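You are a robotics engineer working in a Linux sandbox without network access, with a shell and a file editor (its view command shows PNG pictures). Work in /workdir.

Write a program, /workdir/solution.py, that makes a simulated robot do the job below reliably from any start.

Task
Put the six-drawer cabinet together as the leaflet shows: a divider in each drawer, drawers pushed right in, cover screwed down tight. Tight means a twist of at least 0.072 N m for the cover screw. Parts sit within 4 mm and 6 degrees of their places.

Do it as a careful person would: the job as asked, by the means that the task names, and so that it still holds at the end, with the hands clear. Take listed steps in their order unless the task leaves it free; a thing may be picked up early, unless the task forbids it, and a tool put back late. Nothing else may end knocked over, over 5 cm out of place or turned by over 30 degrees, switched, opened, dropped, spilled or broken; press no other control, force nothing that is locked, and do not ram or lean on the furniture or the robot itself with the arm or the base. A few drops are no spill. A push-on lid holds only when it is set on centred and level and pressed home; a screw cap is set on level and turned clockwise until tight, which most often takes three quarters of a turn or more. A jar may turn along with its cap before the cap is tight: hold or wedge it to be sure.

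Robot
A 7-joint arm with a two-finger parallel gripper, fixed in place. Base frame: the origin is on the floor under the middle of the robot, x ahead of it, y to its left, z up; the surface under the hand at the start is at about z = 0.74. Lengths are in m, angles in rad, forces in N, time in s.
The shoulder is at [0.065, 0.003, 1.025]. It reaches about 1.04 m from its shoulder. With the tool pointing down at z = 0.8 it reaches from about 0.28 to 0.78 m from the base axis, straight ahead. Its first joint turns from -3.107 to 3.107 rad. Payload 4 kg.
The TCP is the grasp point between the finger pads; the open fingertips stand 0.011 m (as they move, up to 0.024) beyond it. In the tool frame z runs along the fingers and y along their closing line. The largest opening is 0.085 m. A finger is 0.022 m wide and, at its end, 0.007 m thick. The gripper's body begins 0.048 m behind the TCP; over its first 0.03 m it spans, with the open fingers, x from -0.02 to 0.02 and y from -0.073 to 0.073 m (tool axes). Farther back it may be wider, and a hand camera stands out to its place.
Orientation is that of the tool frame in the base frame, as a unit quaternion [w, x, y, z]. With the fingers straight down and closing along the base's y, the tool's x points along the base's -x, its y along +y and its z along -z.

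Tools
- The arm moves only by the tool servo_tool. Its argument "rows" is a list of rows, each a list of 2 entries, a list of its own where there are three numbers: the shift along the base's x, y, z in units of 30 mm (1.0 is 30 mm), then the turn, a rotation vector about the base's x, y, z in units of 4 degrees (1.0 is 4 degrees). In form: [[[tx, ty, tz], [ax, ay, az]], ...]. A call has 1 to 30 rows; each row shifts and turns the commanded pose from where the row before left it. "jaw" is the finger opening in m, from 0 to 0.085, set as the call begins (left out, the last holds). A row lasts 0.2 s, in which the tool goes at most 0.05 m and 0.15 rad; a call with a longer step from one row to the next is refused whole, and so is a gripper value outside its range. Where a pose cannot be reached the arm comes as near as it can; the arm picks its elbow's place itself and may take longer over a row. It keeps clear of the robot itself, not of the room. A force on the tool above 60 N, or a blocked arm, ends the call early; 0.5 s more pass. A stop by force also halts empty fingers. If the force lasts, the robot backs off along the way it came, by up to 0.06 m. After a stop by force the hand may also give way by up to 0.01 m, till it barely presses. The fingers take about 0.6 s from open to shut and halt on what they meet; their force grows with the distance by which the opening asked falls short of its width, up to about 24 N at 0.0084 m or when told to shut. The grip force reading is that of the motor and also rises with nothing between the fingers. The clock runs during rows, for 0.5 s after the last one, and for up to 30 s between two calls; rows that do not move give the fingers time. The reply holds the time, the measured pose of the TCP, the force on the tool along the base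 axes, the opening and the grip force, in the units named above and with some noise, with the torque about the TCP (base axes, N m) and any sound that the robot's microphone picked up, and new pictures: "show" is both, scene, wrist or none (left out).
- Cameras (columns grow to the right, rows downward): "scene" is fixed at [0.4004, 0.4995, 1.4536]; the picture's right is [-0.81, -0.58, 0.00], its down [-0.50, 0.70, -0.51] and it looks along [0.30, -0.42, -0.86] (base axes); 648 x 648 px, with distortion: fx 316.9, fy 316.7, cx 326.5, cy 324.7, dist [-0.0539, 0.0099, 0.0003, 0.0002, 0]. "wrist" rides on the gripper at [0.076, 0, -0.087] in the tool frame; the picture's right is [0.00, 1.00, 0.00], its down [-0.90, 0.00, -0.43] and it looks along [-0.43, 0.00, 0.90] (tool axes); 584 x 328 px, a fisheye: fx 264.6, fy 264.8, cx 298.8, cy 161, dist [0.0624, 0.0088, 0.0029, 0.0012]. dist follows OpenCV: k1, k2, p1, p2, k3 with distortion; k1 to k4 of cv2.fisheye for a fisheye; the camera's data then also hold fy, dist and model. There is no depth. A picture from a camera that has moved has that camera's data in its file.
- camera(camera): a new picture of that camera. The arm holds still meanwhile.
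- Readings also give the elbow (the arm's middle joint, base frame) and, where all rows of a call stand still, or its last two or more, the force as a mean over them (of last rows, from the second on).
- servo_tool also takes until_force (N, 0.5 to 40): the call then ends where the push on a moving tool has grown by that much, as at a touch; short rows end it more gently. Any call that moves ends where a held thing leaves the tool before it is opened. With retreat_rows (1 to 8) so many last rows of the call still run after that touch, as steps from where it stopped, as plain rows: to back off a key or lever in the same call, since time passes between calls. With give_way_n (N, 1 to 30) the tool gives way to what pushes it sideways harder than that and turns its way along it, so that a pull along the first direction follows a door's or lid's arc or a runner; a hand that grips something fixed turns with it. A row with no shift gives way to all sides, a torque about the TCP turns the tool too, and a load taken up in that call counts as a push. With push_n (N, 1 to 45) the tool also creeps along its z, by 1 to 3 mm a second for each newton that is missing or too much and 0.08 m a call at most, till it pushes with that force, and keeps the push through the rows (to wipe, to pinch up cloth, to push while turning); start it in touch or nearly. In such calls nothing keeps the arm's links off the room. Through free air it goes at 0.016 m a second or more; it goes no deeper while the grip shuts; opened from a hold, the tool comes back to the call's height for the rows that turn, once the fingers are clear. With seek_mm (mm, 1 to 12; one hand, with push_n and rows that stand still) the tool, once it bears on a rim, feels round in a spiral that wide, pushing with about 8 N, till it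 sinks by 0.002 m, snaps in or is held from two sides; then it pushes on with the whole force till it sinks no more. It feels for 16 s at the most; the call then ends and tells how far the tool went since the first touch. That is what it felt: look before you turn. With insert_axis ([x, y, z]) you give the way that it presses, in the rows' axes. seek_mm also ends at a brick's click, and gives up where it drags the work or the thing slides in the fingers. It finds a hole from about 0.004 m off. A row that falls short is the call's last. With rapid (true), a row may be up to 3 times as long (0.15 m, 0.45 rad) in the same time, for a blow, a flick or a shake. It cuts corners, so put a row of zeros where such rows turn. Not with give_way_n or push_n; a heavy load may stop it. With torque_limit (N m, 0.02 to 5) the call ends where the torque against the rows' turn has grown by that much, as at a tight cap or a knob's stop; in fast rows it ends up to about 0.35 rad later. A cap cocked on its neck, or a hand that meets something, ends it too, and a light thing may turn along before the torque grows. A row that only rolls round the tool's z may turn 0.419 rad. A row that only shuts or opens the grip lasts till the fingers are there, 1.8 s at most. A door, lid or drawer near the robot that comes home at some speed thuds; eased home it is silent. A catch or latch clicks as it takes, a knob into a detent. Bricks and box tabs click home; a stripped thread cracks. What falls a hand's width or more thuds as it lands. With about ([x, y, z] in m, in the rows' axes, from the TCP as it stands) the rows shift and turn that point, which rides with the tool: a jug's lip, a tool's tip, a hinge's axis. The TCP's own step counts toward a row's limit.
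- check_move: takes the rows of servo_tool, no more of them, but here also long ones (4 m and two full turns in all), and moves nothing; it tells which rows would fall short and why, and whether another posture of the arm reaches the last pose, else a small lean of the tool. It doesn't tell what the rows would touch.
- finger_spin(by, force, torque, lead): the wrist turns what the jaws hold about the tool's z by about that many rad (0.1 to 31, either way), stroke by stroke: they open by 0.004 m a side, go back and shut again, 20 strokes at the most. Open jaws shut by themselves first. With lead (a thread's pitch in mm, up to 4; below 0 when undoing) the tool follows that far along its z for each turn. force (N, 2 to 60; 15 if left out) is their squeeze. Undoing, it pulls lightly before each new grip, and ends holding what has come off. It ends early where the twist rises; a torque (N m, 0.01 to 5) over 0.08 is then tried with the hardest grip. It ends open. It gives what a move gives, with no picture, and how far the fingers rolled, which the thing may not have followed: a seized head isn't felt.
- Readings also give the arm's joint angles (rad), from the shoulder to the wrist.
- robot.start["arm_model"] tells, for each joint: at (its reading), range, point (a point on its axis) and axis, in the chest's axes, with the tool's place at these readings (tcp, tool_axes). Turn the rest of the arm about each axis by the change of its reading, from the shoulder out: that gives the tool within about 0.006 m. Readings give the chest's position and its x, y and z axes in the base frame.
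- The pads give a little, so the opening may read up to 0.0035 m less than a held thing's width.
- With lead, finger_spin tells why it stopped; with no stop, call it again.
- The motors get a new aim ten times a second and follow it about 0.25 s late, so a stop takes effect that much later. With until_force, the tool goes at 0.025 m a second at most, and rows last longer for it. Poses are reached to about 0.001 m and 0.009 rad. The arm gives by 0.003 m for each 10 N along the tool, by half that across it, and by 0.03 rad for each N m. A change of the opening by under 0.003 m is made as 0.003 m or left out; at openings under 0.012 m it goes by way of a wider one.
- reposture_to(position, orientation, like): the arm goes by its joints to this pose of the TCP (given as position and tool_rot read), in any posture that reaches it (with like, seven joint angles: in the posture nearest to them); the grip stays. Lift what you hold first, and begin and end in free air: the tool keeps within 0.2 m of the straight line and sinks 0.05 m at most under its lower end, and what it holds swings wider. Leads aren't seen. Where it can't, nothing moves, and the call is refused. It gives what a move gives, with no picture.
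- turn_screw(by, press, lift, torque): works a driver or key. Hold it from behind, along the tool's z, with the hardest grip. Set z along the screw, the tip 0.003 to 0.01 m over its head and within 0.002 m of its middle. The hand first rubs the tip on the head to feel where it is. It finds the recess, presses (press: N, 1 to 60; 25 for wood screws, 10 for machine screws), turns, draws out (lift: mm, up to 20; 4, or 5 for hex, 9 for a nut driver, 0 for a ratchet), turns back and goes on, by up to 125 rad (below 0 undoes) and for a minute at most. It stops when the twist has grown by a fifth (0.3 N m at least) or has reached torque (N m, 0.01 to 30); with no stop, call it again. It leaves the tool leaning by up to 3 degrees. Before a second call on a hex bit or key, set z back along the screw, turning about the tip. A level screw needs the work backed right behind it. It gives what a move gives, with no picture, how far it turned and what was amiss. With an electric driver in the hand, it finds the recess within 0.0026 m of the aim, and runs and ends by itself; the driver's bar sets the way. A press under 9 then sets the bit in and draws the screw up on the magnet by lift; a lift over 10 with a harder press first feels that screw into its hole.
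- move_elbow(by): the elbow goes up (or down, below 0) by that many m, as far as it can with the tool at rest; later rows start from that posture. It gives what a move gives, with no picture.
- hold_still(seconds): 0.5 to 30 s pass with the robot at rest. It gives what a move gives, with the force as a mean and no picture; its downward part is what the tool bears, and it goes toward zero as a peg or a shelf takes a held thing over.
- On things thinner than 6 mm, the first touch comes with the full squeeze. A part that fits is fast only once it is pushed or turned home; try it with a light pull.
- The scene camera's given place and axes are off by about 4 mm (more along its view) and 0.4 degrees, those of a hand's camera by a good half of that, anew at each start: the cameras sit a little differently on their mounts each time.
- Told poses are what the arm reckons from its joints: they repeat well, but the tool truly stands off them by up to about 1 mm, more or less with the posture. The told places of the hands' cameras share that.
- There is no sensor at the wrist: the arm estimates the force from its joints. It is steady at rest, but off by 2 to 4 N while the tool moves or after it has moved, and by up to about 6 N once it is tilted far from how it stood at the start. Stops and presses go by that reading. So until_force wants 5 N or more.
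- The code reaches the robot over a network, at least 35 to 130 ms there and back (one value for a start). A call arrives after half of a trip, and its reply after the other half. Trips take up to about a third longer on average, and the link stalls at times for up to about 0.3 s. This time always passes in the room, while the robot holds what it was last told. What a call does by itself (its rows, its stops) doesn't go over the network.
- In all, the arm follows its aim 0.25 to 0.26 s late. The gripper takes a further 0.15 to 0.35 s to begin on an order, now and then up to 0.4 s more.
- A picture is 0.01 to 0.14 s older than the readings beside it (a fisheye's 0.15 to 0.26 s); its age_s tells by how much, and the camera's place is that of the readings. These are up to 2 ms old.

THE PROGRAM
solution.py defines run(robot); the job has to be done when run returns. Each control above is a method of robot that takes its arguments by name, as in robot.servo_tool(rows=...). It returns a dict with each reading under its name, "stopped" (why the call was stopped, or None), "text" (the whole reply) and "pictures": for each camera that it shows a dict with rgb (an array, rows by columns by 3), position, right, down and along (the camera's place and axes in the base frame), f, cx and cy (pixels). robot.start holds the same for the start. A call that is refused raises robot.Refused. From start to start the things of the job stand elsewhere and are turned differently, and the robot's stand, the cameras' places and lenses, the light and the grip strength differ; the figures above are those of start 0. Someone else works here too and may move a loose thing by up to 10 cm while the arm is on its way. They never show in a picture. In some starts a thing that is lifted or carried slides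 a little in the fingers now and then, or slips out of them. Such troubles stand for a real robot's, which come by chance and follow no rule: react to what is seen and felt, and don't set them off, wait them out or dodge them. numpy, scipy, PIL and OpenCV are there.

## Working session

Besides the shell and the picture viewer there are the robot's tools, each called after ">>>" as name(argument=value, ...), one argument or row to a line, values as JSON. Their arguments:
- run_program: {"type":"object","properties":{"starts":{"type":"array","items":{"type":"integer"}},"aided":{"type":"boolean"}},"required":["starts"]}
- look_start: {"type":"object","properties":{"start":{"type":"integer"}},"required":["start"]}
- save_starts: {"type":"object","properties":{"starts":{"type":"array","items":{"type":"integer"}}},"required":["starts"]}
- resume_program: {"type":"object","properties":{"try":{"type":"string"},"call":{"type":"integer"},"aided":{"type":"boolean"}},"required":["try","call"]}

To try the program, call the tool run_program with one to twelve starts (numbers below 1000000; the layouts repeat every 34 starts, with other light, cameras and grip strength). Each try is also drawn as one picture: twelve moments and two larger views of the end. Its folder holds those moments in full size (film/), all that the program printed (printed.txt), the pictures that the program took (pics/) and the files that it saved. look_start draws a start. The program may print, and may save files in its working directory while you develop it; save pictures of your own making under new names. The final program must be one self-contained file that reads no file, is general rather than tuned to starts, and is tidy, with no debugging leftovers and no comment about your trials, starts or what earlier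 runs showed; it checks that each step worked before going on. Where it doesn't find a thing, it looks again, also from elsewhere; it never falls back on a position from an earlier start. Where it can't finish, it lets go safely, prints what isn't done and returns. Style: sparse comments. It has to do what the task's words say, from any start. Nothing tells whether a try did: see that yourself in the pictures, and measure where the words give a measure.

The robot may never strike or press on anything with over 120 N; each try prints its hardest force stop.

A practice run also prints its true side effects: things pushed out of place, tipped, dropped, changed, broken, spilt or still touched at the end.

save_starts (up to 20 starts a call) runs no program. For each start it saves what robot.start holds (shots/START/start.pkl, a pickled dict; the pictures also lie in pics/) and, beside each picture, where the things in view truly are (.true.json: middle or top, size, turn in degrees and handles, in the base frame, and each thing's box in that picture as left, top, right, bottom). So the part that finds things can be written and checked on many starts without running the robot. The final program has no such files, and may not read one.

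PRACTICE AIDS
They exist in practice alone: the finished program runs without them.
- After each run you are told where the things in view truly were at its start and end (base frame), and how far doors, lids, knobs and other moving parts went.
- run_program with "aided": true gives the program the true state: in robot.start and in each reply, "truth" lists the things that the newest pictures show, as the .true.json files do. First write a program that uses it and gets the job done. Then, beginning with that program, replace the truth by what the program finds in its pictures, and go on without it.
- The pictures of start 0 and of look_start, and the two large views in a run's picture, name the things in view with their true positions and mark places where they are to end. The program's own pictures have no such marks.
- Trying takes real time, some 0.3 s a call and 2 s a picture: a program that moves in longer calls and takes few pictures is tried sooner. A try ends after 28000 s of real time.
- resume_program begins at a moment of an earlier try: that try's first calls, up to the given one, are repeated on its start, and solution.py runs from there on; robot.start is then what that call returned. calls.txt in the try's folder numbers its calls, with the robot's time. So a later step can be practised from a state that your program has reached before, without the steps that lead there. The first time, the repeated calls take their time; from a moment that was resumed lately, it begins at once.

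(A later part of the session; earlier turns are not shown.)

```bash
cd /workdir; sed -n '/^  2[0-9] /,/^ 17[5-9] /p' runs/038_start25/log.txt | cut -c1-150 | grep -v '^ *[0-9]* *[0-9]* *end' | head -150
```

```text
  20    84    fit 58 whole4 (-1.1 0.7 -0.3 | 0.0 -0.0 0.1) 0.51/338
  20    84    fit 59 STAND (0.2 -0.8 -0.0 | 0.0 -0.0 -0.0) 0.33/208
  20    84    fit 60 PANEL (-0.8 -0.6 -0.0 | -0.3 0.0 0.2) 0.70/368
  22    93    fit 66 whole4 (1.4 0.0 -0.1 | 0.0 0.0 -0.4) 0.67/279
  22    93    fit 67 STAND (-0.1 -0.0 -0.0 | 0.0 0.0 0.1) 0.71/218
  22    93    fit 68 PANEL (0.1 0.7 -0.0 | -0.0 -0.0 -0.0) 0.76/60
  25    97    fit 76 PANEL (-0.0 0.1 -0.0 | -0.0 -0.0 0.2) 0.78/39
  26    99 insert frame  
  27   104    fit 82 PANEL (0.0 -0.1 0.0 | -0.0 0.0 -0.0) 0.74/43
  27   104    fit 83 FRAME (-0.4 0.3 0.3 | 0.0 0.0 0.0) 0.83/707
  28   107    fit 87 PANEL (0.0 0.0 0.0 | -0.0 0.0 -0.0) 0.65/44
  28   107    fit 88 FRAME (0.1 -0.0 -0.2 | 0.0 0.0 0.0) 0.82/642
  34   112    settle 1.16 -> 0.46 in 5
  36   114    fit 106 PANEL (0.0 0.0 0.0 | -0.0 0.0 0.0) 0.68/44
  37   118   touch row 16 z101.0
  38   119    fit 112 PANEL (0.0 -0.1 0.0 | -0.0 -0.0 0.1) 0.64/33
  40   122    fit 118 PANEL (0.0 0.0 0.0 | 0.0 0.0 -0.1) 0.71/44
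  40   122    fit 119 FRAME (0.2 0.2 -0.0 | 0.0 0.0 -0.0) 0.79/653
  41   125    fit 123 PANEL (0.0 0.1 0.0 | -0.0 0.0 -0.0) 0.69/44
  41   125    fit 124 FRAME (-0.3 -0.2 -0.0 | 0.0 0.0 0.0) 0.83/574
  46   129    settle 1.12 -> 0.49 in 4
  48   131    fit 140 PANEL (0.0 0.0 0.0 | 0.0 0.0 0.0) 0.71/44
  49   135   touch row 16 z100.9
  50   136    fit 146 PANEL (-0.0 -0.0 0.0 | -0.0 -0.0 -0.0) 0.60/28
  52   140    fit 152 PANEL (0.0 -0.0 0.0 | 0.0 0.0 0.0) 0.65/44
  52   140    fit 153 FRAME (0.3 0.1 -0.3 | 0.0 -0.0 0.0) 0.79/653
  53   142    fit 157 PANEL (0.0 0.1 0.0 | 0.0 0.0 -0.0) 0.73/44
  53   142    fit 158 FRAME (-0.4 0.1 0.3 | 0.0 0.0 -0.1) 0.83/595
  54   143    settle 0.48 -> 0.48 in 0
  56   145    fit 166 PANEL (0.0 -0.0 0.0 | -0.0 0.0 -0.0) 0.68/44
  57   149   touch row 16 z101.0
  58   150    fit 172 PANEL (0.0 -0.0 0.0 | -0.0 -0.0 -0.1) 0.64/33
  60   154    fit 178 PANEL (0.0 0.0 0.0 | 0.0 0.0 0.0) 0.63/44
  60   154    fit 179 FRAME (0.3 -0.1 0.0 | 0.0 0.0 -0.0) 0.80/652
  61   156    fit 183 PANEL (0.0 0.0 0.0 | -0.0 0.0 0.0) 0.69/44
  61   156    fit 184 FRAME (0.1 -0.1 -0.1 | 0.0 -0.0 -0.1) 0.85/662
  66   160    settle 0.86 -> 0.29 in 4
  68   163    fit 200 PANEL (0.0 -0.0 0.0 | 0.0 -0.0 0.0) 0.68/44
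  69   166   touch row 16 z100.7
  70   167    fit 206 PANEL (-0.0 -0.0 0.0 | -0.0 -0.0 -0.0) 0.60/28
  72   171    fit 212 PANEL (0.0 -0.0 0.0 | 0.0 -0.0 -0.0) 0.67/44
  72   171    fit 213 FRAME (-0.1 -0.2 -0.2 | 0.0 0.0 0.0) 0.81/649
  73   173    fit 217 PANEL (0.0 0.0 0.0 | -0.0 -0.0 0.0) 0.77/44
  73   173    fit 218 FRAME (-0.1 -0.0 0.5 | 0.0 0.0 -0.0) 0.85/588
  81   180    settle 1.28 -> 0.49 in 7
  83   182    fit 240 PANEL (0.0 -0.0 0.0 | -0.0 -0.0 0.0) 0.76/37
  84   186   touch row 16 z100.6
  85   187    fit 246 PANEL (0.0 -0.1 0.0 | -0.0 -0.0 0.0) 0.67/33
  87   190    fit 252 PANEL (0.0 0.1 0.0 | 0.0 0.0 -0.1) 0.66/44
  87   190    fit 253 FRAME (0.0 -0.0 -0.2 | 0.0 -0.0 0.0) 0.77/659
  88   193    fit 257 PANEL (0.0 0.0 0.0 | -0.0 0.0 0.0) 0.71/44
  88   193    fit 258 FRAME (-0.3 -0.1 0.6 | 0.0 0.0 -0.0) 0.81/602
  92   196    settle 0.99 -> 0.20 in 3
  94   199    fit 272 PANEL (0.0 -0.0 0.0 | 0.0 0.0 0.0) 0.64/44
  95   202   touch row 16 z100.6
  96   204    fit 278 PANEL (-0.0 -0.1 0.0 | -0.0 -0.0 -0.0) 0.66/33
  97   206   MISHAP in insert the back panel does not go in
  97   206 recover 
  97   206 put_back
  97   206 slot_in stand 
  98   212    fit 284 PANEL (0.0 0.0 0.0 | 0.0 0.0 0.1) 0.63/44
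  98   212    fit 285 STAND (0.0 -0.3 -0.0 | -0.0 0.0 -0.0) 0.89/105
  99   213    fit 289 STAND (0.4 -0.6 -0.1 | 0.0 0.0 0.1) 0.69/102
 107   220    settle 0.80 -> 0.35 in 7
 108   222   touch row 6: z89.7
 109   239   ! servo_tool z88  the tool went since the first touch: [0.0016, 0.0008, -0.0017]
 110   240    fit 313 PANEL (0.0 -0.1 0.0 | -0.0 -0.0 0.1) 0.75/39
 110   240    fit 314 STAND (1.8 -1.2 -0.0 | -0.0 0.0 -0.2) 0.89/105
 111   242    fit 318 STAND (0.3 0.5 -0.1 | -0.0 0.0 0.2) 0.68/100
 112   243   touch row 3: z103.0
 122   251    settle 0.60 -> 2.16 in 10
 124   259   ! servo_tool z65 stopped in row 3: it sank and bears again, or is held from t the tool went since the first touch: [-0.0051, -0.0003, -0.
 124   259 release stand
 137   287 found frame 0.67(486,80,-162) cover 0.79(428,-190,82) blue  0.72(472,320,-86) blue  0.71(489,525,-88) blue  0.75(667,406,-105) yello 0.72(4
 137   287 take back panel w4 c0.00 None
 141   309    fit 395 whole4 (-1.2 -1.2 0.0 | 0.0 -0.0 -0.1) 0.57/278
 141   309    fit 396 STAND (0.8 -0.7 -0.0 | 0.0 -0.0 0.2) 0.31/210
 141   309    fit 397 PANEL (0.2 0.3 0.0 | 1.2 -0.0 0.1) 0.68/368
 143   318    fit 403 whole4 (1.8 1.9 -0.1 | 0.0 -0.0 -0.4) 0.65/276
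 143   318    fit 404 STAND (0.3 -0.1 -0.0 | -0.0 0.0 0.1) 0.69/215
 143   318    fit 405 PANEL (-0.6 1.5 -0.0 | -0.0 0.0 0.1) 0.57/60
 146   323    fit 413 PANEL (0.0 0.2 0.0 | 0.0 -0.0 0.0) 0.61/45
 147   324 insert frame  
 148   330    fit 419 PANEL (0.0 -0.3 0.0 | -0.0 -0.0 -0.2) 0.66/39
 148   330    fit 420 FRAME (0.5 0.3 -0.2 | 0.0 0.0 0.1) 0.78/638
 149   332    fit 424 PANEL (0.0 -0.1 0.0 | 0.0 -0.0 0.1) 0.67/41
 149   332    fit 425 FRAME (-0.1 -0.1 -0.0 | 0.0 0.0 0.0) 0.83/643
 157   339    settle 0.67 -> 0.43 in 7
 158   340   touch row 4: z157.9
 159   341    fit 447 PANEL (0.0 0.1 0.0 | 0.0 -0.0 -0.1) 0.64/39
 161   343    fit 453 PANEL (0.0 -0.1 0.0 | -0.0 -0.0 0.1) 0.67/41
 161   343    fit 454 FRAME (-0.0 0.1 -0.2 | 0.0 0.0 0.0) 0.79/651
 162   346    fit 458 PANEL (0.0 -0.0 0.0 | 0.0 -0.0 0.0) 0.64/43
 162   346    fit 459 FRAME (0.0 -0.1 0.3 | 0.0 0.0 -0.0) 0.83/662
 165   348    settle 0.63 -> 0.29 in 2
 166   350   touch row 5: z157.6
 167   351    fit 471 PANEL (-0.0 0.0 -0.0 | 0.0 0.0 -0.0) 0.62/40
 169   353    fit 477 PANEL (-0.0 0.0 -0.0 | 0.0 0.0 -0.1) 0.63/40
 169   353    fit 478 FRAME (-0.3 0.5 -0.6 | 0.0 -0.0 -0.0) 0.79/654
 170   356    fit 482 PANEL (-0.0 0.0 -0.0 | 0.0 0.0 -0.0) 0.70/39
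 170   356    fit 483 FRAME (-0.0 -0.3 0.3 | -0.0 0.0 0.0) 0.84/585
 172   357    settle 0.82 -> 0.43 in 1
 173   359   touch row 5: z157.6
 174   360    fit 493 PANEL (-0.0 0.1 -0.0 | 0.0 0.0 0.3) 0.62/42
 176   362    fit 499 PANEL (-0.0 -0.1 -0.0 | 0.0 0.0 -0.2) 0.63/40
```

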